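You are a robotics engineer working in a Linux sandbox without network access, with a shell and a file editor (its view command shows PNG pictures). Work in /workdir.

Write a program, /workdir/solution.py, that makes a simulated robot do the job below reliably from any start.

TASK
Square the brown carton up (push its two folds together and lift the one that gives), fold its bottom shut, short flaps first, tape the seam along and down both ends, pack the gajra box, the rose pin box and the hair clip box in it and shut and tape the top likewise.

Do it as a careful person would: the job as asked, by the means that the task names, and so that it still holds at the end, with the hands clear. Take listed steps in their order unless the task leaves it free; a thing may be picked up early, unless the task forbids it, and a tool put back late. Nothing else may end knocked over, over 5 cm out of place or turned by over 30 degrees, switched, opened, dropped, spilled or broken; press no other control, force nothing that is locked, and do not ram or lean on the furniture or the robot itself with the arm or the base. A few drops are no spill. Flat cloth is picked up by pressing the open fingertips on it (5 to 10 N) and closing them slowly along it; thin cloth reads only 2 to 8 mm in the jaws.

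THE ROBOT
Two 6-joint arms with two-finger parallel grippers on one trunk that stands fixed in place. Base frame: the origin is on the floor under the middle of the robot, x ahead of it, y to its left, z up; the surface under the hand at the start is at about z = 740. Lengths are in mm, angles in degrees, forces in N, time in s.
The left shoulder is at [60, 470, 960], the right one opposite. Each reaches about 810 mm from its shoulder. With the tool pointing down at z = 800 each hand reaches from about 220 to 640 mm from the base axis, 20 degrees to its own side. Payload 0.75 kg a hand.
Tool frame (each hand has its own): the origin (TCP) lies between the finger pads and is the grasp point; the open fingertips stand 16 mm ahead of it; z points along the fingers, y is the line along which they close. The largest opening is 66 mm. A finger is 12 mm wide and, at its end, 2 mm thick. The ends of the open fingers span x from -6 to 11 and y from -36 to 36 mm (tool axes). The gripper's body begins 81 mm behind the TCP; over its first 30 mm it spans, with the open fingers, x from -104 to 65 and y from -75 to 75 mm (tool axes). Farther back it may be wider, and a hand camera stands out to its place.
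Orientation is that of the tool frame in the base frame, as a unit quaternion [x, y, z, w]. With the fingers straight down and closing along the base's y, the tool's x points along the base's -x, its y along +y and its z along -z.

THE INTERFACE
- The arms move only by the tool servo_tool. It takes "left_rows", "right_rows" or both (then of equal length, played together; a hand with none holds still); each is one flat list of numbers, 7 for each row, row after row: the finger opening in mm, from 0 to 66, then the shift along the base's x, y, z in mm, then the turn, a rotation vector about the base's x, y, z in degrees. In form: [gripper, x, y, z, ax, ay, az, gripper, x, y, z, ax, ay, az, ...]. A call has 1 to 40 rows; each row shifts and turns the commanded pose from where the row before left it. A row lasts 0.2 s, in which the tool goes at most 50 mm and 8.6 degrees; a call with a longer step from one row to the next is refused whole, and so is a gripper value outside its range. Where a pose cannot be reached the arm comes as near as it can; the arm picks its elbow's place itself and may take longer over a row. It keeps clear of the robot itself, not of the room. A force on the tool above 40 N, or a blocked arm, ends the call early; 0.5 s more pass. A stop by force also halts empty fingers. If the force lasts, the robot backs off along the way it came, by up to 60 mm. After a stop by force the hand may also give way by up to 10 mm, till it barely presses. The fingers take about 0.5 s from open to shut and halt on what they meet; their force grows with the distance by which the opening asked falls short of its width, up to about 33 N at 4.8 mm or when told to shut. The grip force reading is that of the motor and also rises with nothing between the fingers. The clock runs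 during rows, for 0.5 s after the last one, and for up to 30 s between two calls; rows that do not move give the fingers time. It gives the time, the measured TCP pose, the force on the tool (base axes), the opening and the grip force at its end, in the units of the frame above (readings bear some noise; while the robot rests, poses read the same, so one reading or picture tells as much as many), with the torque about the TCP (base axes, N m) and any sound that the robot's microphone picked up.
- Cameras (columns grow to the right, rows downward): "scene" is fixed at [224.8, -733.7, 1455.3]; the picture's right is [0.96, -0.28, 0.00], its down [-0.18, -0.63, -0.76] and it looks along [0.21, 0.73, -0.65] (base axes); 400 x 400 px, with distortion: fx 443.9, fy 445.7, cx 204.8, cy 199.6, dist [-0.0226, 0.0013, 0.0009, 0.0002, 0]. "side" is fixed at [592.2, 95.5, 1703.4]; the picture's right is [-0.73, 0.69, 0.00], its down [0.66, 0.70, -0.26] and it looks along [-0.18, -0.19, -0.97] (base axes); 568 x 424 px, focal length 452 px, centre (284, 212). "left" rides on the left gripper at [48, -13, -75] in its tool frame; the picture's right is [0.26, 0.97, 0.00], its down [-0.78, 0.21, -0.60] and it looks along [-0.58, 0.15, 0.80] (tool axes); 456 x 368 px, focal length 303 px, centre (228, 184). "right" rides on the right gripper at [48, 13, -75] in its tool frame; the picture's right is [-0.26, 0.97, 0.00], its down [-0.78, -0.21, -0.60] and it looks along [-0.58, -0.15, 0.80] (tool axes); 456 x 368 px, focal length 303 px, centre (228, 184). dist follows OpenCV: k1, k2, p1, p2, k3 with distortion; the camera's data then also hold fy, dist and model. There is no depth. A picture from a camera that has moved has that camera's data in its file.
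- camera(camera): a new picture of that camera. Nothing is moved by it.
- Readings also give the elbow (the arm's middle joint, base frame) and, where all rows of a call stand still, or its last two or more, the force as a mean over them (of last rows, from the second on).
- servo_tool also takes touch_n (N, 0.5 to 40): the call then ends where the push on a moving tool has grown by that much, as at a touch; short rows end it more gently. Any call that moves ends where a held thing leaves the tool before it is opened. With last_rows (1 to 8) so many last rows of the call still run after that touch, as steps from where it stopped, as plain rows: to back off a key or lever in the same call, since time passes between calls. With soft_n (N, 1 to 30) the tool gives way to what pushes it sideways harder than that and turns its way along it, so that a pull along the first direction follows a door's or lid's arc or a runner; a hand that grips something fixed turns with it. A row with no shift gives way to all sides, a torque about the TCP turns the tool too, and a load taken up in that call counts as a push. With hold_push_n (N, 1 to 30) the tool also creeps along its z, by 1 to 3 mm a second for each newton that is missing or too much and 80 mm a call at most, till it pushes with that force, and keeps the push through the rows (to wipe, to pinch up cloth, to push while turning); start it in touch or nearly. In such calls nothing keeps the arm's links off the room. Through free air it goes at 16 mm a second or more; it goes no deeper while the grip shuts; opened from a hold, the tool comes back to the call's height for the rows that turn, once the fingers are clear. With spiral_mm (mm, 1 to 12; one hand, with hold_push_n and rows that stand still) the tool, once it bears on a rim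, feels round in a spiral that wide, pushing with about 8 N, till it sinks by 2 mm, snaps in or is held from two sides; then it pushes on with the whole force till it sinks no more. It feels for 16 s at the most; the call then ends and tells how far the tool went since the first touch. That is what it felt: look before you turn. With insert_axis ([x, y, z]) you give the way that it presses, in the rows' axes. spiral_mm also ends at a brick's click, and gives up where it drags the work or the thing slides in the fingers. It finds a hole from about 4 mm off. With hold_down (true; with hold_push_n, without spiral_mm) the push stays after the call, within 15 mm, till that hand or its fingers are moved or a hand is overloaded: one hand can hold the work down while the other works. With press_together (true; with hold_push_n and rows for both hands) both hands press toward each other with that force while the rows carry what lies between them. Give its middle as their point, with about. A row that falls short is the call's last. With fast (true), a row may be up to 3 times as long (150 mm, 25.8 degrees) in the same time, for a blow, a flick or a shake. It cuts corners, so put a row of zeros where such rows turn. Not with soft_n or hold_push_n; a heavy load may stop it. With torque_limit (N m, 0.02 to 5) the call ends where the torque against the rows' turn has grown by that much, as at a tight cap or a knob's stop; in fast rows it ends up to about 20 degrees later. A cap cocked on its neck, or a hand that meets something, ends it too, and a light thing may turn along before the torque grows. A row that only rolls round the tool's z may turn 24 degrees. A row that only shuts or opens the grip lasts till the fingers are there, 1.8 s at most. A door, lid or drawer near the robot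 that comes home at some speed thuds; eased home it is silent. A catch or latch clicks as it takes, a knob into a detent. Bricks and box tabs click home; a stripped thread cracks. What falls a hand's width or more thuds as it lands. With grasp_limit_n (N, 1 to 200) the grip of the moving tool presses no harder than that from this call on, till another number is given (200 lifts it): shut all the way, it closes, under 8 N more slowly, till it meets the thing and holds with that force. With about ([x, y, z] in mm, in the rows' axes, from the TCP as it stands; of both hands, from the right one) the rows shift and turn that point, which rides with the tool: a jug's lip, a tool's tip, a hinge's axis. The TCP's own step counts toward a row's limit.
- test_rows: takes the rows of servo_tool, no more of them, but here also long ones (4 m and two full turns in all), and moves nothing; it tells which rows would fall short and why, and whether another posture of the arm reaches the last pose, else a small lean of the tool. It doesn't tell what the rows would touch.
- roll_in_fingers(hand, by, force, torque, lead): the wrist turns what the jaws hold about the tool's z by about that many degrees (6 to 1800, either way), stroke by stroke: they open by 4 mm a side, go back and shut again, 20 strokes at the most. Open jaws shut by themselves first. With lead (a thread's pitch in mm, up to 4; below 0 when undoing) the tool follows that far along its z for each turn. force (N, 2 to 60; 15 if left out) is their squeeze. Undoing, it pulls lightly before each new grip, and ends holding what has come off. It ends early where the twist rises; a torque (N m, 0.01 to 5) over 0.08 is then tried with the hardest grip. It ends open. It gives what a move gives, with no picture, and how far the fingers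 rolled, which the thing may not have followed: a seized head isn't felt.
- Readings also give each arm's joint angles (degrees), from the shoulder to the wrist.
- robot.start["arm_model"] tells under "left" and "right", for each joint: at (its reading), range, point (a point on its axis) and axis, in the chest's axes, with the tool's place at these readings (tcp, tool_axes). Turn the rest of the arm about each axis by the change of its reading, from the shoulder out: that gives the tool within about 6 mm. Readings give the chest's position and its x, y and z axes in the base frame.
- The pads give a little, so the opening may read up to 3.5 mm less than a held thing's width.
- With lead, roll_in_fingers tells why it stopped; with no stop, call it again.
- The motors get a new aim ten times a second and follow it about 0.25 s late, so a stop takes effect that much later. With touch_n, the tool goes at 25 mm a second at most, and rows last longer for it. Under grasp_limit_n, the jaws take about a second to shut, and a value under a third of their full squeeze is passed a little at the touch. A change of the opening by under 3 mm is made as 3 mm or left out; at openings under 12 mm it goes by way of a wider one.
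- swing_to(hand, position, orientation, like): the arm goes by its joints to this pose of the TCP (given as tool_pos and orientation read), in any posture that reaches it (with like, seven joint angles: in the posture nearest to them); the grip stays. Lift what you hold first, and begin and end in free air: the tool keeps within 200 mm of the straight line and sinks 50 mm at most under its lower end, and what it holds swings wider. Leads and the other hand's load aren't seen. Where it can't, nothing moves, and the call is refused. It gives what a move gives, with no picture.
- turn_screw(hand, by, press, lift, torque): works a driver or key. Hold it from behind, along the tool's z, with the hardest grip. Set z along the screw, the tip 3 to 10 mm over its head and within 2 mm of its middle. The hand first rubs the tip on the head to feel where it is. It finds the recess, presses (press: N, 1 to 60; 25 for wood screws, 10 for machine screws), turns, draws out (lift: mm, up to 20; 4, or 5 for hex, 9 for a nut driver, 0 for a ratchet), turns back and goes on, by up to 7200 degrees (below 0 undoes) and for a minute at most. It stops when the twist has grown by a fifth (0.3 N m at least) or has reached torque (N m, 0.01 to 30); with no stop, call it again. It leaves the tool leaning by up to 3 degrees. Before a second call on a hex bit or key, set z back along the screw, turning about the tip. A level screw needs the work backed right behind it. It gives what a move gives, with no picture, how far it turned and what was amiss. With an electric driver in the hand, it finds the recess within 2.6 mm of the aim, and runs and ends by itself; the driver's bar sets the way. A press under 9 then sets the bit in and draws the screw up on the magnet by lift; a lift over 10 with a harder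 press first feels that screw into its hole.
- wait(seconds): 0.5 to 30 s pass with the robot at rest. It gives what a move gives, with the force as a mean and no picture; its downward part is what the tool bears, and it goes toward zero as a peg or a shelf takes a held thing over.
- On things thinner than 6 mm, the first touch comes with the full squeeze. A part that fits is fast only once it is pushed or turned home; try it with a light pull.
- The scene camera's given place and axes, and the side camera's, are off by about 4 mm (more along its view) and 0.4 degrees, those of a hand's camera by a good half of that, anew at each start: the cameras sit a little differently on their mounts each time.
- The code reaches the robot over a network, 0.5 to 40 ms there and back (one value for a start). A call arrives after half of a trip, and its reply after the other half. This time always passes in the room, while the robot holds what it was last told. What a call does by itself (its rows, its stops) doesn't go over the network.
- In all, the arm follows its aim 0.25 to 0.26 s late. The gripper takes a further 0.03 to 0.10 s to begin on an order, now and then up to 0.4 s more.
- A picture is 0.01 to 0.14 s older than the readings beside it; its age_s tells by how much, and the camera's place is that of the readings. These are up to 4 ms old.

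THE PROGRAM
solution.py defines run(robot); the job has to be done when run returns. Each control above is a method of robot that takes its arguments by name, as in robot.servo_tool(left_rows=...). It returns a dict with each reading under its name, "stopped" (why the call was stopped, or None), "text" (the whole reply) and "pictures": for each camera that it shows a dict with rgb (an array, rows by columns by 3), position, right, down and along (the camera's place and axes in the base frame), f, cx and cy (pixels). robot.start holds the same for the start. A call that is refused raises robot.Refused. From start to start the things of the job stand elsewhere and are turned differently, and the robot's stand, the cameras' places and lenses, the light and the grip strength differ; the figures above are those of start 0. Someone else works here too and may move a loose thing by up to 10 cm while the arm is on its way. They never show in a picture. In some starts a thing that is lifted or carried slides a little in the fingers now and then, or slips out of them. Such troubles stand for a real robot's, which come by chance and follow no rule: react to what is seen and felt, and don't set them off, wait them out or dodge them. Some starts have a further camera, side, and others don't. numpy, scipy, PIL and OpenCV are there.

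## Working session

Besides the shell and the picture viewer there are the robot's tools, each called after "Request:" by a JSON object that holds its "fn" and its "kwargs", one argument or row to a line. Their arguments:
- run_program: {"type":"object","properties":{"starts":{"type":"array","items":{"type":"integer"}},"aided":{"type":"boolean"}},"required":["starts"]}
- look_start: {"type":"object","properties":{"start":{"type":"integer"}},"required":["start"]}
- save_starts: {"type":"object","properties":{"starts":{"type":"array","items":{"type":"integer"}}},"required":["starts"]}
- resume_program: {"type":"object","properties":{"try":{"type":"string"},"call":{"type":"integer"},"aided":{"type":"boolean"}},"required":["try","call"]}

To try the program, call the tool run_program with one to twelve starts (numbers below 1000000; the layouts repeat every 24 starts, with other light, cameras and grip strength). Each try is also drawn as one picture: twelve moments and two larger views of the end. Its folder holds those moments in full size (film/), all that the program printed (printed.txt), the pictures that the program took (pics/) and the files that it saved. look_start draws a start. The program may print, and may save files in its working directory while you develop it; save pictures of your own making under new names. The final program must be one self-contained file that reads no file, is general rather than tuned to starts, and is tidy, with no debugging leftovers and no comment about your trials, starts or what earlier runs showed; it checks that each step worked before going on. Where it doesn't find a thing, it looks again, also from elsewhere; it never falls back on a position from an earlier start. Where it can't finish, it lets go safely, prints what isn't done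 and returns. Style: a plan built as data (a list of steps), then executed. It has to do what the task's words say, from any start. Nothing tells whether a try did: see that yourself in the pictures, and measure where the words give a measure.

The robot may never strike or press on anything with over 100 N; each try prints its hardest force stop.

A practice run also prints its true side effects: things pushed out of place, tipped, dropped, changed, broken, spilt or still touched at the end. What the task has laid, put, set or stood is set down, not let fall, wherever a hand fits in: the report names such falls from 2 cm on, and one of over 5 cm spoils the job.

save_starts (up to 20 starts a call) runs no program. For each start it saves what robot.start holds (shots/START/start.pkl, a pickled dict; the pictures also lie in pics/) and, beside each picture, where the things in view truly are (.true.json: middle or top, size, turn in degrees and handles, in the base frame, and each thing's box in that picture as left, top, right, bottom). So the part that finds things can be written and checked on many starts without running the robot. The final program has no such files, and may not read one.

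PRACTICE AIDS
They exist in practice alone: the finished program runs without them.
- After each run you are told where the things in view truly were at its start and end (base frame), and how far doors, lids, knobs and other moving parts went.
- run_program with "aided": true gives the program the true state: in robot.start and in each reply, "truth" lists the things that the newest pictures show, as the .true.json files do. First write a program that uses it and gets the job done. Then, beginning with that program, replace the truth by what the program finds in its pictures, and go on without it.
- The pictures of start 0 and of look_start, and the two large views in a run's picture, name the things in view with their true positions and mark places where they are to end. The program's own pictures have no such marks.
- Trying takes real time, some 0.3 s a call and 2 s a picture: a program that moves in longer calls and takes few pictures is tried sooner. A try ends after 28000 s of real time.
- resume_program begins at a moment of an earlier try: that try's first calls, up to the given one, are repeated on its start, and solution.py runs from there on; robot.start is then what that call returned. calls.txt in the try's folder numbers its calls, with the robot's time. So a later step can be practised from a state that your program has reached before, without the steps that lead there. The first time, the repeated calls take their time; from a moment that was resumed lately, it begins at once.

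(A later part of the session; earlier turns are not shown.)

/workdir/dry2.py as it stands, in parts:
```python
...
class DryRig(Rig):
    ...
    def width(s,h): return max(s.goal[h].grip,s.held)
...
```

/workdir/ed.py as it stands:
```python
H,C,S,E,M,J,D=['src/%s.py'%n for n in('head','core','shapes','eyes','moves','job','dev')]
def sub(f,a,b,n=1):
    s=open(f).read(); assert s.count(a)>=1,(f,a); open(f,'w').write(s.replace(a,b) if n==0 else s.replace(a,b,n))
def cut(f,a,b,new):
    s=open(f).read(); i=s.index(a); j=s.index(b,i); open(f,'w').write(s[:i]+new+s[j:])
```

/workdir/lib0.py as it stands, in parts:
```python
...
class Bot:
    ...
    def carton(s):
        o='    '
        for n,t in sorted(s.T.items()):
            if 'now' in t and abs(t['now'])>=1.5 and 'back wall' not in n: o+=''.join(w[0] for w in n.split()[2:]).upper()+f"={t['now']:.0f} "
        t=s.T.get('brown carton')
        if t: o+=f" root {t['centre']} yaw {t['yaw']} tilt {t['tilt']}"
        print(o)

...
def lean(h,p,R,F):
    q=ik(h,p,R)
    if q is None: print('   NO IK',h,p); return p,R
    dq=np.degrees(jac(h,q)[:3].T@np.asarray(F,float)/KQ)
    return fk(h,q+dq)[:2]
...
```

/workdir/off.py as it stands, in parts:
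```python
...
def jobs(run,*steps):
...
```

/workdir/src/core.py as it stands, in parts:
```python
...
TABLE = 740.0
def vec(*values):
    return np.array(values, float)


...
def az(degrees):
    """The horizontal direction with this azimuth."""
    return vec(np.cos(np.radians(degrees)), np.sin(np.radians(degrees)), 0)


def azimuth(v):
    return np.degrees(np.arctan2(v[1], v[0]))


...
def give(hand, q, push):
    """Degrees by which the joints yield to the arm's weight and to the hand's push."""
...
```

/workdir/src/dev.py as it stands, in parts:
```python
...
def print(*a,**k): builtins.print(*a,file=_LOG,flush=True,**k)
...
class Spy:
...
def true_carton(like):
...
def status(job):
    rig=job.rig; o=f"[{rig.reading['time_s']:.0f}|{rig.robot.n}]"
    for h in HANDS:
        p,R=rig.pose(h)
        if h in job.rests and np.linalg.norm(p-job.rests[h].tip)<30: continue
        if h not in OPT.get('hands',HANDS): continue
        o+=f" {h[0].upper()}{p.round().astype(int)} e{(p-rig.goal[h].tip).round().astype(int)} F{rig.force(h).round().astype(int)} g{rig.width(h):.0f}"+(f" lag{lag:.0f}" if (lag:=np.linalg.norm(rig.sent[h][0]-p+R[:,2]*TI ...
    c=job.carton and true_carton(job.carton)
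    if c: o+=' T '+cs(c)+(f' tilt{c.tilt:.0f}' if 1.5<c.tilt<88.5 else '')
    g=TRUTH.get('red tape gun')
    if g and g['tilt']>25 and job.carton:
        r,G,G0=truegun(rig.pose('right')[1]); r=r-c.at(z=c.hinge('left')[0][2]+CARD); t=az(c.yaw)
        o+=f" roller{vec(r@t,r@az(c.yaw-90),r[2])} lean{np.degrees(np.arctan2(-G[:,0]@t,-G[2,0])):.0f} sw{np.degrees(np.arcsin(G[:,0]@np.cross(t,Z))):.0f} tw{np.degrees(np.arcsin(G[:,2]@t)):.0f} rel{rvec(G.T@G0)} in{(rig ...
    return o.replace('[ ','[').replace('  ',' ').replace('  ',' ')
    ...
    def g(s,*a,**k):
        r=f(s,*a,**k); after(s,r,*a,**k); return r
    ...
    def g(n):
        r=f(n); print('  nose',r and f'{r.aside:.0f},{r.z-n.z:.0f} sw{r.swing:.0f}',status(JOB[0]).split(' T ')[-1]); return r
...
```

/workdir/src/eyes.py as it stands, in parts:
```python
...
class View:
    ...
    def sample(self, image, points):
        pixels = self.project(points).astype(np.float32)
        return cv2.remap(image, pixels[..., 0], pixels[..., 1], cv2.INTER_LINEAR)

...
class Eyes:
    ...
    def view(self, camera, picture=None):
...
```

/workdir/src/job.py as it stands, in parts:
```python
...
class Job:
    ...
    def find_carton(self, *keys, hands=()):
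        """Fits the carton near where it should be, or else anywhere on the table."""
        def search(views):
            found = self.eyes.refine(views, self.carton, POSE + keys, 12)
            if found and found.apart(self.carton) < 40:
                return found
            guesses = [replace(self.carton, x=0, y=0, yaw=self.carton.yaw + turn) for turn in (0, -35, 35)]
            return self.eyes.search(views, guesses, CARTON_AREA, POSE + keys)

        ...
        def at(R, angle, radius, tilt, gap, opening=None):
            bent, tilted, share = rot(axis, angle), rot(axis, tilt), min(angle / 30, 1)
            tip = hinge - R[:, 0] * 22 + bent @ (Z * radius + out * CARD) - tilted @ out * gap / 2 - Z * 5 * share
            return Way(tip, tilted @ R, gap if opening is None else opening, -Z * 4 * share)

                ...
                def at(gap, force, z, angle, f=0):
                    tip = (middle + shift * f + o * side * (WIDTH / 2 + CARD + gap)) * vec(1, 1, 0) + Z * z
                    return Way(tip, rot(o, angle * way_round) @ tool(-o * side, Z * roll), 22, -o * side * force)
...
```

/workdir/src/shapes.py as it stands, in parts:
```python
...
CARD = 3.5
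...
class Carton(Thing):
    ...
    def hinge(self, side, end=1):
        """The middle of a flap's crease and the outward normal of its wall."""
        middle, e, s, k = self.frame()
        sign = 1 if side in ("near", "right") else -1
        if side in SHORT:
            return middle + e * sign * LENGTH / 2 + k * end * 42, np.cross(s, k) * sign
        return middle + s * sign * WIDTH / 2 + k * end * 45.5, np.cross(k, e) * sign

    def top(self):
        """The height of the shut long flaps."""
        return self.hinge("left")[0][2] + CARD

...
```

View /workdir/m.png

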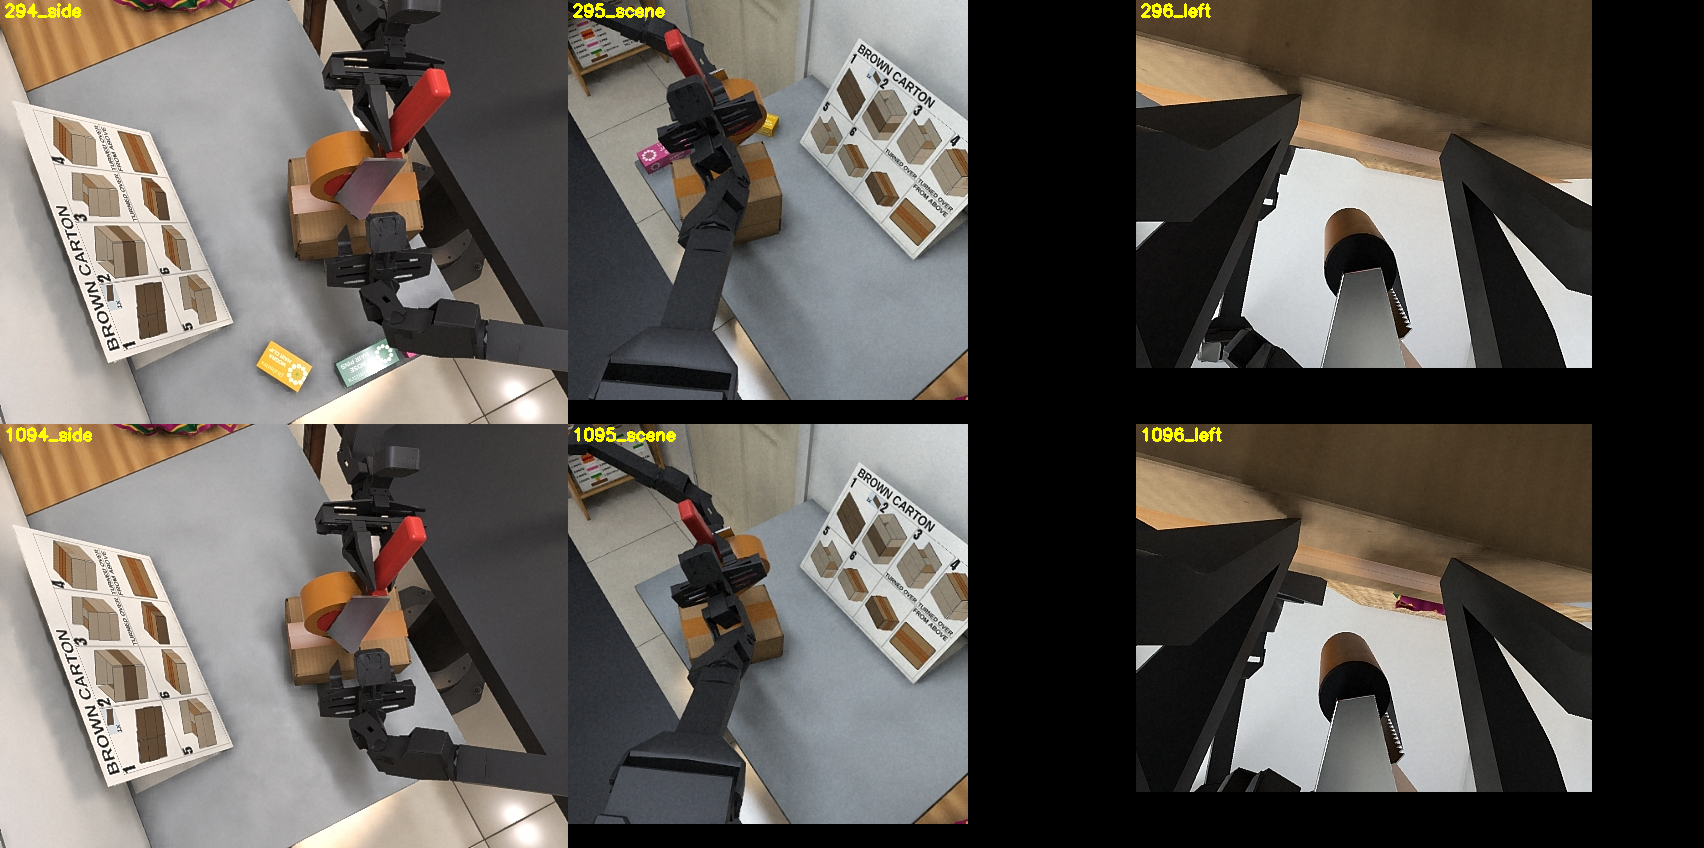

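```bash
cd /workdir && cat > t51.py <<'E'
import re,sys,glob
for d in sorted(glob.glob('runs/12[23]_*')):
    L=[]
    for l in open(d+'/trace.txt'):
        w=l.split()
        m=re.search(r'R\[(.*?)\] e\[(.*?)\] F\[(.*?)\] g(\d+).*roller\[(.*?)\] lean(-?\d+) sw(-?\d+) tw(-?\d+) rel\[(.*?)\] in\[(.*?)\](.*)',l)
        if m: L.append(dict(step=int(w[0]),f=w[1],g=int(m[4]),r=[float(x) for x in m[5].split()],sw=int(m[7]),rel=[float(x) for x in m[9].split()],inn=[float(x) for x in m[10].split()],snd=m[11]))
    for a in (12,29 if '122' in d else 30):
        T=[i for i,x in enumerate(L) if x['step']==a and x['f']=='roll<roll_top']
        if not T: continue
        aim=L[T[0]-1]; p=[L[i] for i in T if L[i]['r'][2]<9 and abs(L[i]['r'][0])<100]
        P=[i for i,x in enumerate(L) if x['step']==a+1 and x['f'].startswith('press')]
        if not P: continue
        e=P[0]
        while L[e]['f'].startswith('press'): e+=1
        q=[x for x in L[T[0]:P[0]] if x['step']==a+1 and x['r'][2]<9 and abs(x['r'][0])<100]
        f=lambda x:f"s{x['r'][1]:3.0f} w{x['sw']:2d} r{x['rel'][1]-aim['rel'][1]:3.0f}"
        print(d[5:8],d[-2:],a,f"in{aim['inn'][0]:.0f},{aim['inn'][2]:.0f} aim",f(aim)[:8],'|press',f(p[3]),'|end',f(p[-1]),'|2nd',f(q[-1]),'|out',f(L[P[0]-1]),f"|pry{L[e-1]['g']-aim['g']} {L[e-1]['rel'][2]:3.0f}",f(L[e-1]),'|after',f(L[e]),f"{L[e]['inn'][0]-L[P[0]-1]['inn'][0]:.0f}")
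E
python3 t51.py | cut -c5- | sed 's/-0/ 0/g; s/  */ /g' | sort -t'|' -k6,6 | awk 'NR%3!=0 || NR>24'
```

```text
Traceback (most recent call last):
  File "/workdir/t51.py", line 18, in <module>
    print(d[5:8],d[-2:],a,f"in{aim['inn'][0]:.0f},{aim['inn'][2]:.0f} aim",f(aim)[:8],'|press',f(p[3]),'|end',f(p[-1]),'|2nd',f(q[-1]),'|out',f(L[P[0]-1]),f"|pry{L[e-1]['g']-aim['g']} {L[e-1]['rel'][2]:3.0f}",f(L[e-1]),'|after',f(L[e]),f"{L[e]['inn'][0]-L[P[0]-1]['inn'][0]:.0f}")
                                                                                                 ~^^^
IndexError: list index out of range
```

```bash
cd /workdir && sed -i 's/^        f=lambda x:/        if len(p)<4 or not q: continue\n        f=lambda x:/' t51.py; python3 t51.py | cut -c5- | sed 's/-0/ 0/g; s/  */ /g' | sort -t'|' -k6,6 | awk 'NR%2!=0 || NR>20'
```

```text
51 30 in-182,-21 aim s -3 w 1 |press s 6 w 2 r 2 |end s -4 w 0 r 4 |2nd s 3 w 0 r 4 |out s -7 w-2 r 4 |pry0 -1 s -5 w-1 r 4 |after s -2 w-1 r 3 0
52 30 in-183,-30 aim s -4 w 2 |press s 0 w 2 r 3 |end s -3 w 1 r 4 |2nd s 2 w-1 r 6 |out s -5 w-3 r 5 |pry0 -5 s -9 w-2 r 5 |after s 6 w 1 r 2 -1
59 30 in-183,-22 aim s -5 w 0 |press s 4 w 2 r 2 |end s 0 w 1 r 3 |2nd s 4 w 7 r 5 |out s -2 w-3 r 5 |pry1 -5 s -2 w-2 r 4 |after s 25 w 6 r -4 -2
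57 30 in-183,-23 aim s -3 w 0 |press s -2 w 0 r 3 |end s -2 w 0 r 3 |2nd s 8 w 0 r 4 |out s 1 w-2 r 4 |pry1 -7 s 2 w-2 r 3 |after s 12 w 1 r 0 -2
44 29 in-184,-23 aim s -3 w 1 |press s 0 w 1 r 2 |end s-10 w-1 r 4 |2nd s -3 w 0 r 4 |out s-13 w-3 r 3 |pry2 -10 s -9 w-2 r 3 |after s 3 w 3 r -2 -4
50 29 in-183,-18 aim s -6 w-1 |press s -3 w 0 r 1 |end s -5 w 0 r 2 |2nd s 1 w 0 r 2 |out s-14 w-2 r 3 |pry2 -11 s 3 w 0 r 0 |after s 16 w 4 r -4 -2
46 29 in-181,-24 aim s -2 w 1 |press s -7 w 0 r 4 |end s -8 w 0 r 4 |2nd s -1 w 0 r 4 |out s-13 w-2 r 4 |pry2 -8 s -9 w 0 r 2 |after s 1 w 3 r -1 -4
48 29 in-185,-24 aim s -5 w 1 |press s 0 w 3 r 2 |end s 0 w 3 r 3 |2nd s -3 w 0 r 6 |out s-14 w-2 r 5 |pry3 -11 s 1 w 3 r 1 |after s 5 w 4 r -1 -2
42 29 in-182,-20 aim s -4 w 1 |press s 4 w 2 r 1 |end s -6 w 0 r 4 |2nd s -7 w-2 r 5 |out s-19 w-3 r 5 |pry3 -12 s -2 w 2 r 1 |after s 8 w 5 r -3 -2
62 30 in-188,-16 aim s -1 w 1 |press s -1 w 0 r 4 |end s -2 w 0 r 4 |2nd s 4 w 0 r 4 |out s -3 w-1 r 4 |pry4 -15 s 6 w 1 r 2 |after s 17 w 5 r -2 -5
45 29 in-192,-27 aim s -8 w 0 |press s -1 w 3 r 2 |end s-13 w 0 r 4 |2nd s-10 w-2 r 6 |out s-21 w-3 r 5 |pry5 -20 s-17 w-2 r 4 |after s -2 w 3 r 0 -6
30 29 in-183,-21 aim s -3 w 0 |press s -2 w 1 r 3 |end s-10 w-1 r 5 |2nd s -1 w 0 r 4 |out s-17 w-2 r 4 |pry6 -19 s-13 w-2 r 3 |after s 2 w 4 r -3 -8
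49 29 in-188,-24 aim s -4 w 0 |press s -8 w 0 r 4 |end s-10 w 0 r 4 |2nd s -1 w-1 r 5 |out s-23 w-3 r 6 |pry6 -20 s -7 w-1 r 4 |after s -2 w 1 r 1 -7
```

```bash
cd /workdir && sed -i "s/\['r'\]\[2\]<9/['r'][2]<15/g" t51.py; python3 t51.py | grep -E "^.{7}12 " | cut -c5- | sed 's/-0/ 0/g; s/  */ /g' | sort -t'|' -k6,6; sed -n 1,12p src/shapes.py; sed -n '/^class Carton/,/^def hand_points/p' src/shapes.py
```

```text
55 12 in-183,-26 aim s 1 w 3 |press s 2 w 2 r 3 |end s 3 w 2 r 3 |2nd s 12 w15 r 2 |out s 13 w 2 r 2 |pry0 -2 s 9 w 1 r 2 |after s 17 w 2 r 1 -1
58 12 in-188,-7 aim s 2 w-3 |press s 10 w-1 r 0 |end s 10 w-1 r 0 |2nd s 3 w 6 r 1 |out s 11 w-4 r 1 |pry0 -3 s 7 w-4 r 1 |after s 9 w-4 r 1 -2
36 12 in-179,-19 aim s 0 w 1 |press s 2 w 2 r 1 |end s 2 w 2 r 1 |2nd s 5 w15 r 0 |out s 0 w 1 r 16 |pry0 -4 s -2 w 1 r 17 |after s 5 w 3 r 15 -1
52 12 in-182,-30 aim s 3 w 3 |press s 3 w 3 r 1 |end s 6 w 4 r 1 |2nd s -1 w 0 r 6 |out s -1 w-2 r 5 |pry0 -4 s -2 w-1 r 4 |after s 10 w 1 r 1 0
61 12 in-188,-28 aim s 0 w 2 |press s 3 w 2 r 2 |end s -5 w 0 r 4 |2nd s 1 w-1 r 6 |out s -4 w-4 r 5 |pry0 -4 s -3 w-3 r 5 |after s 10 w 1 r 0 1
50 12 in-184,-17 aim s 0 w 1 |press s -4 w 0 r 3 |end s -3 w 0 r 4 |2nd s -5 w 1 r 4 |out s -9 w-3 r 4 |pry0 -4 s-10 w-2 r 4 |after s 2 w 0 r 1 -2
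47 12 in-190,-25 aim s -1 w 2 |press s 4 w 5 r 0 |end s 0 w 4 r 1 |2nd s -2 w 2 r 3 |out s-11 w-1 r 4 |pry0 -5 s-10 w 0 r 3 |after s -3 w 1 r 1 0
35 12 in-195,-30 aim s -3 w 2 |press s 3 w 5 r 1 |end s 2 w 5 r 1 |2nd s 4 w 4 r 2 |out s-12 w 0 r 3 |pry1 -3 s-13 w 1 r 3 |after s -8 w 1 r 2 0
51 12 in-181,-22 aim s 1 w 2 |press s 5 w 3 r 1 |end s 1 w 1 r 3 |2nd s -1 w 0 r 4 |out s 3 w-2 r 4 |pry1 -5 s -1 w-2 r 4 |after s 15 w 2 r 0 -1
57 12 in-185,-24 aim s 0 w 1 |press s -2 w 0 r 4 |end s -2 w 0 r 4 |2nd s 0 w 0 r 4 |out s 0 w-3 r 5 |pry2 -10 s 3 w-2 r 4 |after s 15 w 2 r 0 -3
56 12 in-197,-35 aim s -3 w 2 |press s 4 w 4 r 1 |end s 4 w 5 r 1 |2nd s 0 w 6 r 1 |out s -8 w 2 r 1 |pry2 -5 s -4 w 3 r 0 |after s -4 w 4 r -1 -1
54 12 in-181,-21 aim s 0 w 1 |press s -2 w 0 r 2 |end s -2 w-1 r 3 |2nd s 4 w 6 r 2 |out s 5 w-3 r 2 |pry2 -8 s 6 w-2 r 2 |after s 17 w 2 r -2 -2
59 12 in-187,-21 aim s 1 w 2 |press s 0 w 0 r 3 |end s 0 w 0 r 3 |2nd s 5 w 6 r 2 |out s 9 w-1 r 2 |pry2 -8 s 7 w-1 r 2 |after s 24 w 3 r -2 -3
46 12 in-179,-24 aim s 0 w 2 |press s -6 w 0 r 4 |end s -6 w-1 r 5 |2nd s 12 w10 r -2 |out s 5 w 3 r -1 |pry2 -9 s 10 w 4 r -2 |after s 15 w 6 r -4 -3
53 12 in-193,-21 aim s 0 w 0 |press s 2 w 0 r 2 |end s 0 w 0 r 2 |2nd s 2 w-1 r 4 |out s 2 w-4 r 4 |pry2 -9 s 5 w-3 r 3 |after s 29 w 5 r -5 -2
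44 12 in-186,-22 aim s -1 w 1 |press s -6 w 0 r 3 |end s -8 w-1 r 4 |2nd s -5 w 0 r 4 |out s-10 w-3 r 4 |pry3 -13 s -4 w-2 r 3 |after s 7 w 2 r -1 -5
60 12 in-190,-16 aim s 2 w 0 |press s 0 w 0 r 3 |end s 1 w 0 r 3 |2nd s 13 w 1 r 2 |out s 9 w-2 r 3 |pry4 -14 s 14 w-1 r 1 |after s 30 w 4 r -4 -6
62 12 in-187,-15 aim s 0 w 0 |press s 2 w 0 r 3 |end s 1 w 0 r 4 |2nd s 6 w 0 r 3 |out s 5 w-2 r 4 |pry4 -16 s 11 w 0 r 1 |after s 22 w 3 r -2 -6
30 12 in-182,-20 aim s 1 w 3 |press s -8 w 0 r 5 |end s -8 w-1 r 6 |2nd s -7 w 1 r 5 |out s -4 w-3 r 5 |pry5 -17 s -9 w-3 r 6 |after s 6 w 1 r 1 -8
45 12 in-195,-27 aim s -2 w 0 |press s -8 w 0 r 4 |end s -8 w 0 r 4 |2nd s-12 w-2 r 6 |out s-19 w-5 r 6 |pry5 -19 s -4 w-1 r 2 |after s 9 w 3 r -2 -5
49 12 in-181,-25 aim s 2 w 2 |press s -4 w 1 r 3 |end s -9 w 0 r 4 |2nd s-13 w-1 r 10 |out s-14 w-8 r 10 |pry6 -20 s-11 w-6 r 10 |after s 8 w 0 r 3 -7
48 12 in-188,-24 aim s 0 w 2 |press s -5 w 0 r 4 |end s -6 w 0 r 5 |2nd s -7 w 8 r 5 |out s-15 w-3 r 5 |pry6 -20 s-12 w-3 r 6 |after s -4 w-2 r 3 -5
42 12 in-187,-19 aim s 4 w 1 |press s -1 w 0 r 3 |end s 0 w 0 r 2 |2nd s -8 w 0 r 3 |out s-10 w-4 r 4 |pry6 -21 s -7 w-2 r 3 |after s 13 w 3 r -3 -9
40 12 in-190,-26 aim s -1 w 2 |press s -9 w 0 r 4 |end s -9 w 0 r 4 |2nd s-11 w 0 r 6 |out s-20 w-5 r 6 |pry6 -23 s-15 w-3 r 5 |after s -1 w 1 r 1 -8

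# ---------------------------------------------------------------- the things

BOXES = {"gajra box": vec(125, 52, 36), "hair clip box": vec(85, 50, 34), "rose pin box": vec(105, 45, 30)}
CARD = 3.5
LENGTH, WIDTH, FLAP = 200.0, 140.0, 70.0
GUN_WEIGHT, ROLLER = Z * 3.3, 12.0
SIDES, SHORT = ("near", "right", "far", "left"), ("near", "far")
SIGNS = np.array([(1, 1), (1, -1), (-1, -1), (-1, 1)])


def quad(middle, a, b):
class Carton(Thing):
    """The carton: lying, standing bottom up on its top flaps, or upright. Shear is the angle between its walls.
    Standing, its yaw points to the robot, and the last four tell how far the upper flaps are folded in."""
    stance: str = "lying"
    shear: float = 2.0
    near: float = 0.0
    right: float = 0.0
    far: float = 0.0
    left: float = 0.0

    def is_open(self):
        return self.stance != "lying" or self.shear > 35

    def frame(self):
        """Its middle, and the directions of the long walls, the short walls and the tube."""
        e = az(self.yaw)
        if self.stance == "lying":
            n, z = Z, TABLE + CARD + WIDTH / 2 * sin(self.shear)
        else:
            n, z = np.cross(Z, e), TABLE + (116 if self.stance == "bottom up" else 52.5)
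        return vec(self.x, self.y, z), e, e * cos(self.shear) + n * sin(self.shear), np.cross(e, n)

    def hinge(self, side, end=1):
        """The middle of a flap's crease and the outward normal of its wall."""
        middle, e, s, k = self.frame()
        sign = 1 if side in ("near", "right") else -1
        if side in SHORT:
            return middle + e * sign * LENGTH / 2 + k * end * 42, np.cross(s, k) * sign
        return middle + s * sign * WIDTH / 2 + k * end * 45.5, np.cross(k, e) * sign

    def top(self):
        """The height of the shut long flaps."""
        return self.hinge("left")[0][2] + CARD

    def tape(self):
        """Places along the middle of the tape, for each of its parts."""
        top, half = self.top(), np.arange(13, 100, 25)
        ends = {side: self.at(end * (LENGTH / 2 + CARD), 0, top) for side, end in zip(SHORT, (1, -1))}
        return {"seam's near half": [self.at(along, 0, top) for along in half],
                "seam's far half": [self.at(-along, 0, top) for along in half],
                **{side + " wall": [edge - Z * 16, edge - Z * 41] for side, edge in ends.items()}}

    def faces(self):
        k, faces = self.frame()[3], []
        for side in SIDES:
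            (upper, out), lower = self.hinge(side), self.hinge(side, -1)[0]
            along = np.cross(k, out) * (WIDTH if side in SHORT else LENGTH) / 2
            faces.append(quad((upper + lower) / 2 + out * CARD, along * 1.03, (upper - lower) / 2))
            for end, crease, angle in ((1, upper, getattr(self, side)), (-1, lower, 90 * (self.stance == "upright"))):
                up, face = k * end * cos(angle) - out * sin(angle), out * cos(angle) + k * end * sin(angle)
                faces.append(quad(crease + up * FLAP / 2 + face * CARD * 0.7, along, up * FLAP / 2))
        return np.array(faces)

    def corners(self):
        if self.shear > 5:
            return super().corners()
        profile = ((-170, 0), (30, 0), (170, 5), (170, 12), (-30, 12), (-170, 7))
        return np.array([self.at(along, across, TABLE + z) for along, z in profile for across in (-116, 116)])

    def blocks(self):
        R = rot(Z, self.yaw)
        corners = self.corners() @ R
        low, high = corners.min(axis=0), corners.max(axis=0)
        return [Block(R @ (low + high) / 2, R, high - low)]


def hand_points(opening):
```

```bash
cd /workdir
sed -n '/^class Gun/,/^class Nose/p' src/shapes.py; grep -n "top()" src/*.py | cut -c1-140; sed -n 1,21p src/job.py; sed -n '/def let_go/,/def take_stock/p' src/job.py; sed -n '/def shut_long_flaps/,/def free_spot/p' src/job.py; cat dry2.py
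```

```text
class Gun(Thing):
    """The tape gun, its nose toward yaw. Roll is 0 where it lies hub up, 90 standing on the tape and 180 hub down."""
    roll: int = 0

    def axes(self):
        return rot(Z, self.yaw) @ rot(Y, {0: 0, 90: -21, 180: -4}[self.roll]) @ rot(X, -self.roll)

    def point(self, *local):
        return self.at(z=TABLE + 29 + 20 * sin(self.roll)) + vec(*local) @ self.axes().T

    def apart(self, other):
        return np.hypot(self.x - other.x, self.y - other.y) + abs(wrap(self.yaw - other.yaw)) + abs(self.roll - other.roll)

    def blocks(self):
        parts = (((-89, -18, 0), (128, 22, 36)), ((35, 8.5, 0), (104, 104, 58)), ((115, -35, 0), (76, 56, 56)))
        return [Block(self.point(*centre), self.axes(), size) for centre, size in parts]

    def patches(self, eye):
        side = np.sign((eye - self.point(0, 0, 0)) @ self.axes()[:, 2])
        ring, axle = np.array([az(a) for a in range(0, 390, 30)]), vec(35, 8.5, 2)
        disc = np.array([[ring[0], *ring[i:i + 3]] for i in range(0, 12, 2)])
        band = np.array([[a + Z, b + Z, b - Z, a - Z] for a, b in zip(ring, ring[1:])])
        hub, roll = axle + disc * 38 + Z * 25 * side, axle + np.r_[band, disc + Z * side] * (54, 54, 24)
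        plate = [(None, self.point([(-45, -40, -27), (-45, 8, -27), (55, 28, -27), (155, -58, -27)]))]
        return plate * int(side < 0) + [("red", np.r_[self.blocks()[0].faces(), self.point(*hub)]), ("tape", self.point(*roll))]


@dataclass
class Nose(Thing):
src/eyes.py:332:        ends = vec(carton.at(95, 0, carton.top()), carton.at(-70, 0, carton.top())) + asides[..., None] * az(carton.yaw + 90
src/job.py:766:        place = carton.at(along, aside, carton.top() + height)
src/job.py:773:            expected = Nose(*self.carton.at(-70)[:2], self.carton.yaw, self.carton.top() + height, 15)
src/job.py:919:                       if place[2] == carton.top() or unit(view.origin - place) @ level(place - carton.at()) > 0.25]
src/shapes.py:171:        top, half = self.top(), np.arange(13, 100, 25)

# ---------------------------------------------------------------- the job

SEAM_YAW, FOLD_YAW = 162.0, 150.0
CREEP = 12.0  # mm by which pressing on the seam swings the gun's roller to the right, as it pivots in the fingers
HANDLE_GRIPS = [(abs(tilt) / 12 + abs(side) / 4, roll, tilt, side)
                for roll, tilt, side in product((0, 180), (0, 25, -25, 45, -45), (0, 15, -15, 30, -30))]
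CARTON_AREA, BOX_AREA = ((230, 600), (-450, 130)), ((190, 800), (-600, 330))


class Job:
    def __init__(self, robot):
        self.rig = Rig(robot)
        self.eyes = Eyes(self.rig)
        self.rests = {hand: self.eyes.out_of_view(hand) for hand in HANDS}
        self.carton = self.gun = self.leaflet = None
        self.boxes, self.packed, self.furniture = {}, [], []
        self.front = self.edge = self.gun_home = self.gun_hold = self.doubted = None
        self.held, self.taped, self.gaps = {}, set(), []
        self.attempt = self.aside = 0

    def let_go(self):
        for hand in ("right", "left", "right", "left"):
            try:
                self.withdraw(hand)
            except (Trouble, self.rig.robot.Refused) as trouble:
                print(f"The {hand} hand did not get clear: {trouble}.")

    # ------------------------------------------------------------ looking

    def look_about(self):
        """Swings the resting arms, to see with their cameras and past them."""
        views, free = [], [hand for hand in HANDS if self.is_resting(hand)]
        for turn in (-20, 20):
            for hand in free:
                self.glide(hand, [vec(25 - 10 * MIRROR[hand] + turn, -22, 105, 0, 100, 0)], 66, np.zeros(3))
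                views.append(self.eyes.view(hand))
            views += self.eyes.views()
        for hand in free:
            self.rest(hand)
        return views

    def find(self, name, search, views=None):
        """What a search finds in the fixed cameras' pictures, or else from elsewhere."""
        found = search(views or self.eyes.views()) or search(self.look_about())
        if not found:
            raise Trouble(f"the {name} is not to be seen")
        return found

    def find_box(self, name, views=None):
        """Looks for a box near where it was or, at first, left of the carton; failing that, anywhere."""
        last = self.boxes.get(name)
        guesses = [Box(0, 0, yaw, name, last.size if last else BOXES[name]) for yaw in (0, 45, 90, 135)]
        near = last.at()[:2, None] + (-130, 130) if last else (BOX_AREA[0], (self.carton.y + 150, 330))
        self.boxes[name] = self.find(name, lambda views: self.eyes.search(views, guesses, near)
                                     or self.eyes.search(views, guesses, BOX_AREA), views)
        return self.boxes[name]

    def find_gun(self, views=None):
        self.gun = self.find("tape gun", lambda views: self.eyes.find_gun(views, (0, 90, 180) if self.gun_home else (0,)), views)
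        return self.gun

    def find_carton(self, *keys, hands=()):
        """Fits the carton near where it should be, or else anywhere on the table."""
        def search(views):
            found = self.eyes.refine(views, self.carton, POSE + keys, 12)
            if found and found.apart(self.carton) < 40:
                return found
            guesses = [replace(self.carton, x=0, y=0, yaw=self.carton.yaw + turn) for turn in (0, -35, 35)]
            return self.eyes.search(views, guesses, CARTON_AREA, POSE + keys)

        self.carton = self.find("carton", search, self.eyes.views() + [self.eyes.view(hand) for hand in hands])
        return self.carton

    def find_flaps(self):
        """Sees how far the long flaps are folded in. Unless the pictures clearly say otherwise, they are as thought."""
        match, keys = Match(self.eyes.views(), self.carton, 110), POSE + ("left", "right")
        guesses = [replace(self.carton, left=left, right=right) for left, right in product((0, 45, 90), repeat=2)]
        other = match.climb(max((match.climb(guess, 8, 2) for guess in guesses), key=match.score), 8, keys=keys)
        same = match.climb(self.carton, 8)
        self.carton = other if match.score(other) > match.score(same) + 3000 else same
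        return self.carton

    def confirm(self, thing):
        """Makes sure that nobody has moved a thing while the hands were on their way to it."""
        if not (self.doubted and self.doubted.apart(thing) < 6) and self.eyes.has_moved(thing):
            self.doubted = replace(thing)
            raise Trouble("something has been moved")

    def take_stock(self, views):
    def shut_long_flaps(self):
        """The right hand holds the short flaps down while the left one bends its long flap over them. Then the right
        hand pushes the other one shut, and the left one ends up holding both."""
        rig, fresh = self.rig, self.carton.right < 25
        if self.is_taped():
            return
        if fresh:
            self.bring_to(self.seam_spot())
        carton = self.carton if fresh else self.find_flaps()
        hinge, o = carton.hinge("left")
        t, middle = az(carton.yaw), carton.at(z=hinge[2])
        R = tool(-Z * cos(60) - t * sin(60), o)

        def side(angle, opening=0, back=0, force=3):
            bent, share = rot(np.cross(o, Z), angle), np.clip(angle / 30, 0, 1)
            tip = hinge + bent @ (t * 55 + Z * 32 + o * CARD / 2 - R[:, 2] * back) - Z * 3 * share
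            return Way(tip, rot(np.cross(o, Z), max(angle, -12)) @ R, opening, -Z * force * share - o * max(force - 3, 0))

        def pusher(angle, force=0, off=0):
            normal = -o * cos(angle) + Z * sin(angle)
            tip = middle - o * WIDTH / 2 - t * 3 + (Z * cos(angle) + o * sin(angle)) * 50 + normal * (7 + off)
            return Way(tip, leaning(o, 35) @ HALF_TURN, 66, -normal * force)

        def straddle(height, across, force):
            return Way(middle + t * 78 + Z * (4 + height) + o * across, leaning(-t, 28), 66, -Z * force)

        def bend_both():
            presser = Way(middle - o * 10 - Z * 20, leaning(o, 15) @ HALF_TURN, 66)
            above = presser.shifted(-presser.R[:, 2] * 105, 66)
            self.go("right", above)
            self.go("left", side(carton.left, 44, 68).shifted(Z * 35, 44))
            self.confirm(carton)
            self.must(left=side(carton.left, 44, 68), step=10)
            self.must(right=presser, left=side(carton.left, 44), step=10, rest=1)
            if abs(carton.left) > 15:
                self.must(left=[side(angle, 24) for angle in np.linspace(carton.left, 0, 5)], step=5, turn=4)
            self.pinch("left")
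            carton.left = 15
            self.must(left=[side(angle) for angle in (0, 10, 20, 30, 40, 52)], step=5, turn=4, rest=1)
            self.must(right=[above, pusher(0, 0, 30).shifted(Z * 50), pusher(0, 0, 25)], step=15)
            self.must(right=[pusher(0), pusher(0, 6), pusher(20, 8), pusher(35, 9)],
                      left=[side(52), side(52, force=7), side(52, force=8)], step=6)
            carton.right = 45
            self.must(right=[pusher(45, 9), pusher(60, 10), pusher(78, 11), pusher(93, 12)],
                      left=[side(38, force=force) for force in (8, 7, 5, 3)], step=6, turn=4, rest=2)
            self.must(left=[side(46), side(54)], step=5, turn=4, rest=8)
            rig.move(left=side(50, 22, force=0), rest=2)
            self.must(left=[side(48, 22, 70, 0).shifted(Z * up) for up in (6, 56)], step=14)

        if fresh:
            bend_both()
        else:
            self.go("right", pusher(93, 0, 75).shifted(-o * 12, 66))
            self.must(right=[pusher(93, 0, 30).shifted(-o * 12), pusher(93, 12)], step=6, rest=2)
            self.go("left", straddle(90, 50, 0))
        self.must(left=[straddle(90, 50, 0), straddle(58, 50, 0)], step=14)
        self.must(left=[straddle(54, 26, 2), straddle(43, 14, 4), straddle(32, 3, 6), straddle(17, -3, 9),
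                        straddle(0, -2, 13), straddle(0, 0, 15)], step=6, rest=2)
        self.must(right=[pusher(93, 0, 40).shifted(-o * 20), pusher(93, 0, 90).shifted(-o * 130)], step=15)
        self.carton = replace(carton, near=90, far=90, left=90, right=90)
        self.rest("right")
        seen = self.find_flaps()
        if min(seen.left, seen.right) < 50:
            self.carton.right = 45
            raise Trouble("a long flap is still open")
        self.carton = replace(seen, left=90, right=90)
        self.find_carton()

    # ------------------------------------------------------------ the tape

    def is_taped(self):
        return self.taped == set(self.carton.tape())

    def free_spot(self):
#!/usr/bin/env python3
"""dry2.py [layouts...] [last=N]: kinematic dry run of the plan with perfect vision"""
import sys,pickle,glob,time,traceback,lay
exec(''.join(open(f'src/{f}.py').read() for f in('head','core','shapes','eyes','moves','job','main')).replace('rest=3) > 4:','rest=3) > -99:'))
np.set_printoptions(precision=0,suppress=True,linewidth=200)
TAB={0:(208,224,602,-186),1:(250,175,652,-228),2:(255,270,637,-227),3:(208,224,602,-180),4:(208,220,566,-183),5:(255,118,651,-280),6:(252,271,642,-135),7:(255,272,619,-130),8:(208,224,596,-180),9:(250,224,622,-145),10:(254,273,650,-125),11:(255,221,638,-153),12:(255,272,649,-130),13:(250,266,650,-120),14:(206,224,538,-96),15:(254,271,635,-196),16:(208,273,598,-135),17:(303,219,678,-230),18:(250,220,616,-110),19:(253,270,597,-108),20:(255,268,637,-135),21:(250,267,622,-60),22:(206,222,606,-183),23:(255,272,656,-155)}
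OPT={k:eval(v) for k,v in(a.split('=') for a in sys.argv[1:] if '=' in a)}
NOTE=[]; V=OPT.get('v',0)
class Bot:
    def __init__(s,d): s.start=pickle.load(open(f'shots/{d}/start.pkl','rb'))
class DryRig(Rig):
    held=3.5
    def pose(s,h): return (s.goal[h].tip,s.goal[h].R) if h in s.goal else Rig.pose(s,h)
    def angles(s,h): return s.q[h] if h in s.q else Rig.angles(s,h)
    def width(s,h): return max(s.goal[h].grip,s.held)
    def force(s,h): return -s.goal[h].push
    def move(s,step=30,turn=6,rest=0,free=False,options=None,**paths):
        for h,ws in paths.items():
            ws=ws if isinstance(ws,list) else [ws]; m=margin(h,[s.goal[h]]+ws,s.q[h]); q0=s.q[h]
            for w in s.subdivide({h:ws},step,turn): s.command(h,w[h]); last=w[h]
            s.goal[h]=last
            if not free: s.lastmove=last.tip
            fr=[f for f in traceback.extract_stack() if f.name not in('must','move','go','glide','rest','shift','grip','pinch','release','back_off','roll')][-1]
            if m<OPT.get('m',0): NOTE.append(f'{fr.name}:{h[0]}{"~" if free else ""}{m:.0f}'+(f' {q0}->{s.q[h]}' if V else ''))
            c=clearance(ws,JOB.obstacles(JOB.carton,*JOB.boxes.values(),JOB.gun)[1:],66)
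            if c<0: NOTE.append(f'{fr.name}:{h[0]} hits {c:.0f}')
        return True
    def swing(s,h,q,push=0): s.q[h]=q; s.goal[h]=Way(*chain(h,q)[:2],s.goal[h].grip)
_route=route
def route(hand,first,last,blocks,opening,load=None):
    st=_route(hand,first,last,blocks,opening,load); c=clearance([Way(*chain(hand,q)[:2]) for q in joint_path(hand,st)],blocks,opening,load)
    if c<0: NOTE.append(f'{[f for f in traceback.extract_stack() if f.name not in("route","go","rest")][-1].name}:{hand[0]} route {c:.0f}')
    return st
class DryJob(Job):
    def find_box(s,n,*a): s.rig.held=BOXES[n][1]; return s.boxes[n]
    def find_gun(s,*a): s.rig.held=21; return s.gun
    def pinch(s,h,surely=1): s.rig.held=3.5; Job.pinch(s,h)
    def confirm(s,t): pass
    def look_at_wall(s,side,turn):
        for t in (turn,-50 if side=='far' else 50):
            r=Job.look_at_wall(s,side,t)
            if not r or V: NOTE.append(f"{side} {s.rig.q['right'] if r else None} {(s.rig.goal['right'].R@SIGHT['right']*100)}")
        return []
    def find_flaps(s): return s.carton
    def take_box(s,h,n,c): s.rig.held=BOXES[n][1]; return Job.take_box(s,h,n,c)
    def find_carton(s,*k,**ch):
        if s.carton.stance=='lying' and s.carton.shear==55: s.carton.shear=OPT.get('sh',48)
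        return s.carton
    def roll_top(s,*a): t=s.gun_hold.tip.copy(); lag=s.rig.lag; s.rig.lag=lambda h:Z*20; Job.roll_top(s,*a); s.rig.lag=lag; s.gun_hold.tip=t; return 9
    def roll_wall(s,end,aside): Job.roll_wall(s,end,aside); return 9
    def must(s,**k): s.rig.rips+=1; Job.must(s,**k)
    def calibrate(s):
        near = sorted(s.boxes.values(), key=lambda box: box.x)[:2]
        targets = {"left": (near[0].at() + near[1].at() + s.carton.at(-120)) / 3, "right": s.carton.at(-30)}
        for h in HANDS: s.look_round(h,targets[h])
    def pull_closer(s,b):
        Job.pull_closer(s,b); NOTE.append('pull'); b.x,b.y,_=s.rig.lastmove
def dry(n):
    global JOB
    T=lay.layout(n); job=JOB=DryJob(Bot(n)); job.rig=job.eyes.rig=DryRig(job.rig.robot); job.rig.reading=dict(job.rig.reading,heard='rip '*12)
    job.eyes.close_look=lambda h,t:t; job.eyes.views=lambda:[]; job.eyes.view=lambda c:None; job.eyes.sight_along=lambda c:(lambda n:replace(n,swing=OPT.get('sw',0)*(n.z>c.hinge('left')[0][2]+44),aside=3.3*OPT.get('sw',0)*(n.z>c.hinge('left')[0][2]+44)))
    job.front,job.edge,lx,ly=TAB[n]; job.leaflet=Leaflet(lx,ly,0)
    for b in BOXES: job.boxes[b]=Box(*T[b]['centre'][:2],T[b]['yaw'],b,BOXES[b])
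    g=T.get('red tape gun'); job.gun=Gun(*g['centre'][:2],g['yaw']) if g else Gun(job.front+200,job.edge-690,2)
    t=T['brown carton left wall']; u=np.cross(Z,-vec(*t['axis'])); c=vec(*t['pivot'])-u*30; job.carton=Carton(c[0],c[1],wrap(azimuth(u)+90,180)-90)
    job.furniture=[Block((job.front+400,job.edge-600,TABLE-50),np.eye(3),(800,1200,100)),Block((20,0,780),np.eye(3),(320,1200,120))]
    job.rest()
    t0=time.time(); out=[]
    for i,(step,*args) in list(enumerate(s for _,st in PLAN for s in st))[1:OPT.get('last',99)+1]:
        NOTE.clear(); t1=time.time()
        try: getattr(job,step.__name__)(*args)
        except Exception as e:
            out.append(f'{i} FAIL {e!r}'); 
            if not isinstance(e,Trouble): traceback.print_exc()
            break
        if time.time()-t1>8: NOTE.append(f'{time.time()-t1:.0f}s')
        if NOTE and i>=OPT.get('first',0): out.append(f'{i} '+', '.join(NOTE))
    print(f'L{n} ({time.time()-t0:.0f}s)',' | '.join(out),flush=True)
if __name__=='__main__':
    from multiprocessing import Pool
    Pool(2).map(dry,[int(a) for a in sys.argv[1:] if '=' not in a] or range(24),1)
```

```bash
cd /workdir && cat > e66.py <<'E'
from ed import *
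sub(S,'''        return self.hinge("left")[0][2] + CARD
''','''        return TABLE + (95 if self.stance == "upright" else 164)
''')
sub(D,"c.at(z=c.hinge('left')[0][2]+CARD)","c.at(z=c.top())")
sub(D,"g{rig.width(h):.0f}\"+","g{rig.width(h):.1f}\"+")
E
python3 e66.py; cat > t52.py <<'E'
exec(open('off.py').read())
from multiprocessing import Pool
def err(c,T):
    n=az(T.yaw+90); return [(c.at(100)-T.at(100))@n,(c.at(-100)-T.at(-100))@n,(c.at()-T.at())@az(T.yaw)]
def one(run):
    out=[]; seen=set(); top=29 if '122' in run else 30
    for tag,job,feed in jobs(run,12,top):
        if tag in seen: continue
        seen.add(tag); carton=job.carton; empty=job.eyes.view('left'); T=true_carton(carton)
        dark = np.clip(cv2.morphologyEx(empty.log.mean(axis=2), cv2.MORPH_BLACKHAT, np.ones((11, 11))), 0.04, 0.3)
        asides = np.array(list(product(np.arange(-20, 20.1, 0.5), repeat=2)))
        ends = vec(carton.at(95, 0, carton.top()), carton.at(-70, 0, carton.top())) + asides[..., None] * az(carton.yaw + 90)
        score = empty.sample(dark, np.linspace(ends[:, 0], ends[:, 1], 60, axis=1)).mean(axis=1)
        a,b=ends[np.argmax(score - np.abs(asides).sum(axis=1) / 400)]; m=b+(a-b)*70/165; c2=replace(carton,x=m[0],y=m[1],yaw=azimuth(a-b))
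        row=err(carton,T)+err(c2,T)
        nx=[(t,j,f) for t,j,f in jobs(run,int(tag.split('/')[1])+1)][:1]
        for t,j,f in jobs(run,int(tag.split('/')[1])+1):
            c3=j.find_carton(hands=['left']); T3=true_carton(c3); row+=err(c3,T3)+err(c2,T3); out.append((tag,row)); break
    return out
R=[r for o in Pool(2).map(one,[d[5:] for d in sorted(glob.glob('runs/12[23]_*'))],1) for r in o]
np.set_printoptions(precision=1)
for k in('/12',('/29','/30')):
    A=np.array([r for t,r in R if t.endswith(k)]); print(k,len(A)); print(A.mean(0).reshape(-1,3)); print(A.std(0).reshape(-1,3)); print(np.abs(A).max(0).reshape(-1,3))
E
OMP_NUM_THREADS=1 python3 t52.py
```

```text
/12 24
[[ 2.5 -1.8  0.5]
 [ 1.2 -3.3  0.5]
 [ 2.3 -1.8 -1.1]
 [ 4.4 -2.7 -3.5]]
[[2.3 2.7 3.1]
 [2.1 2.9 3.1]
 [2.8 2.9 3.3]
 [2.3 3.4 3. ]]
[[ 7.3  6.6  5.7]
 [ 5.2  8.1  5.7]
 [ 8.4  7.3 10. ]
 [10.   8.9 10.3]]
('/29', '/30') 23
[[ 0.5  2.4  1.7]
 [-2.4  1.   1.7]
 [-1.1  1.4 -1.7]
 [-0.   2.  -0.6]]
[[2.3 2.6 3.2]
 [2.1 2.6 3.2]
 [2.8 3.5 3.2]
 [2.7 3.7 3.6]]
[[ 5.8  7.8  7.5]
 [ 6.6  6.2  7.5]
 [ 7.6  9.7 10.4]
 [ 8.   9.4  8.8]]
```

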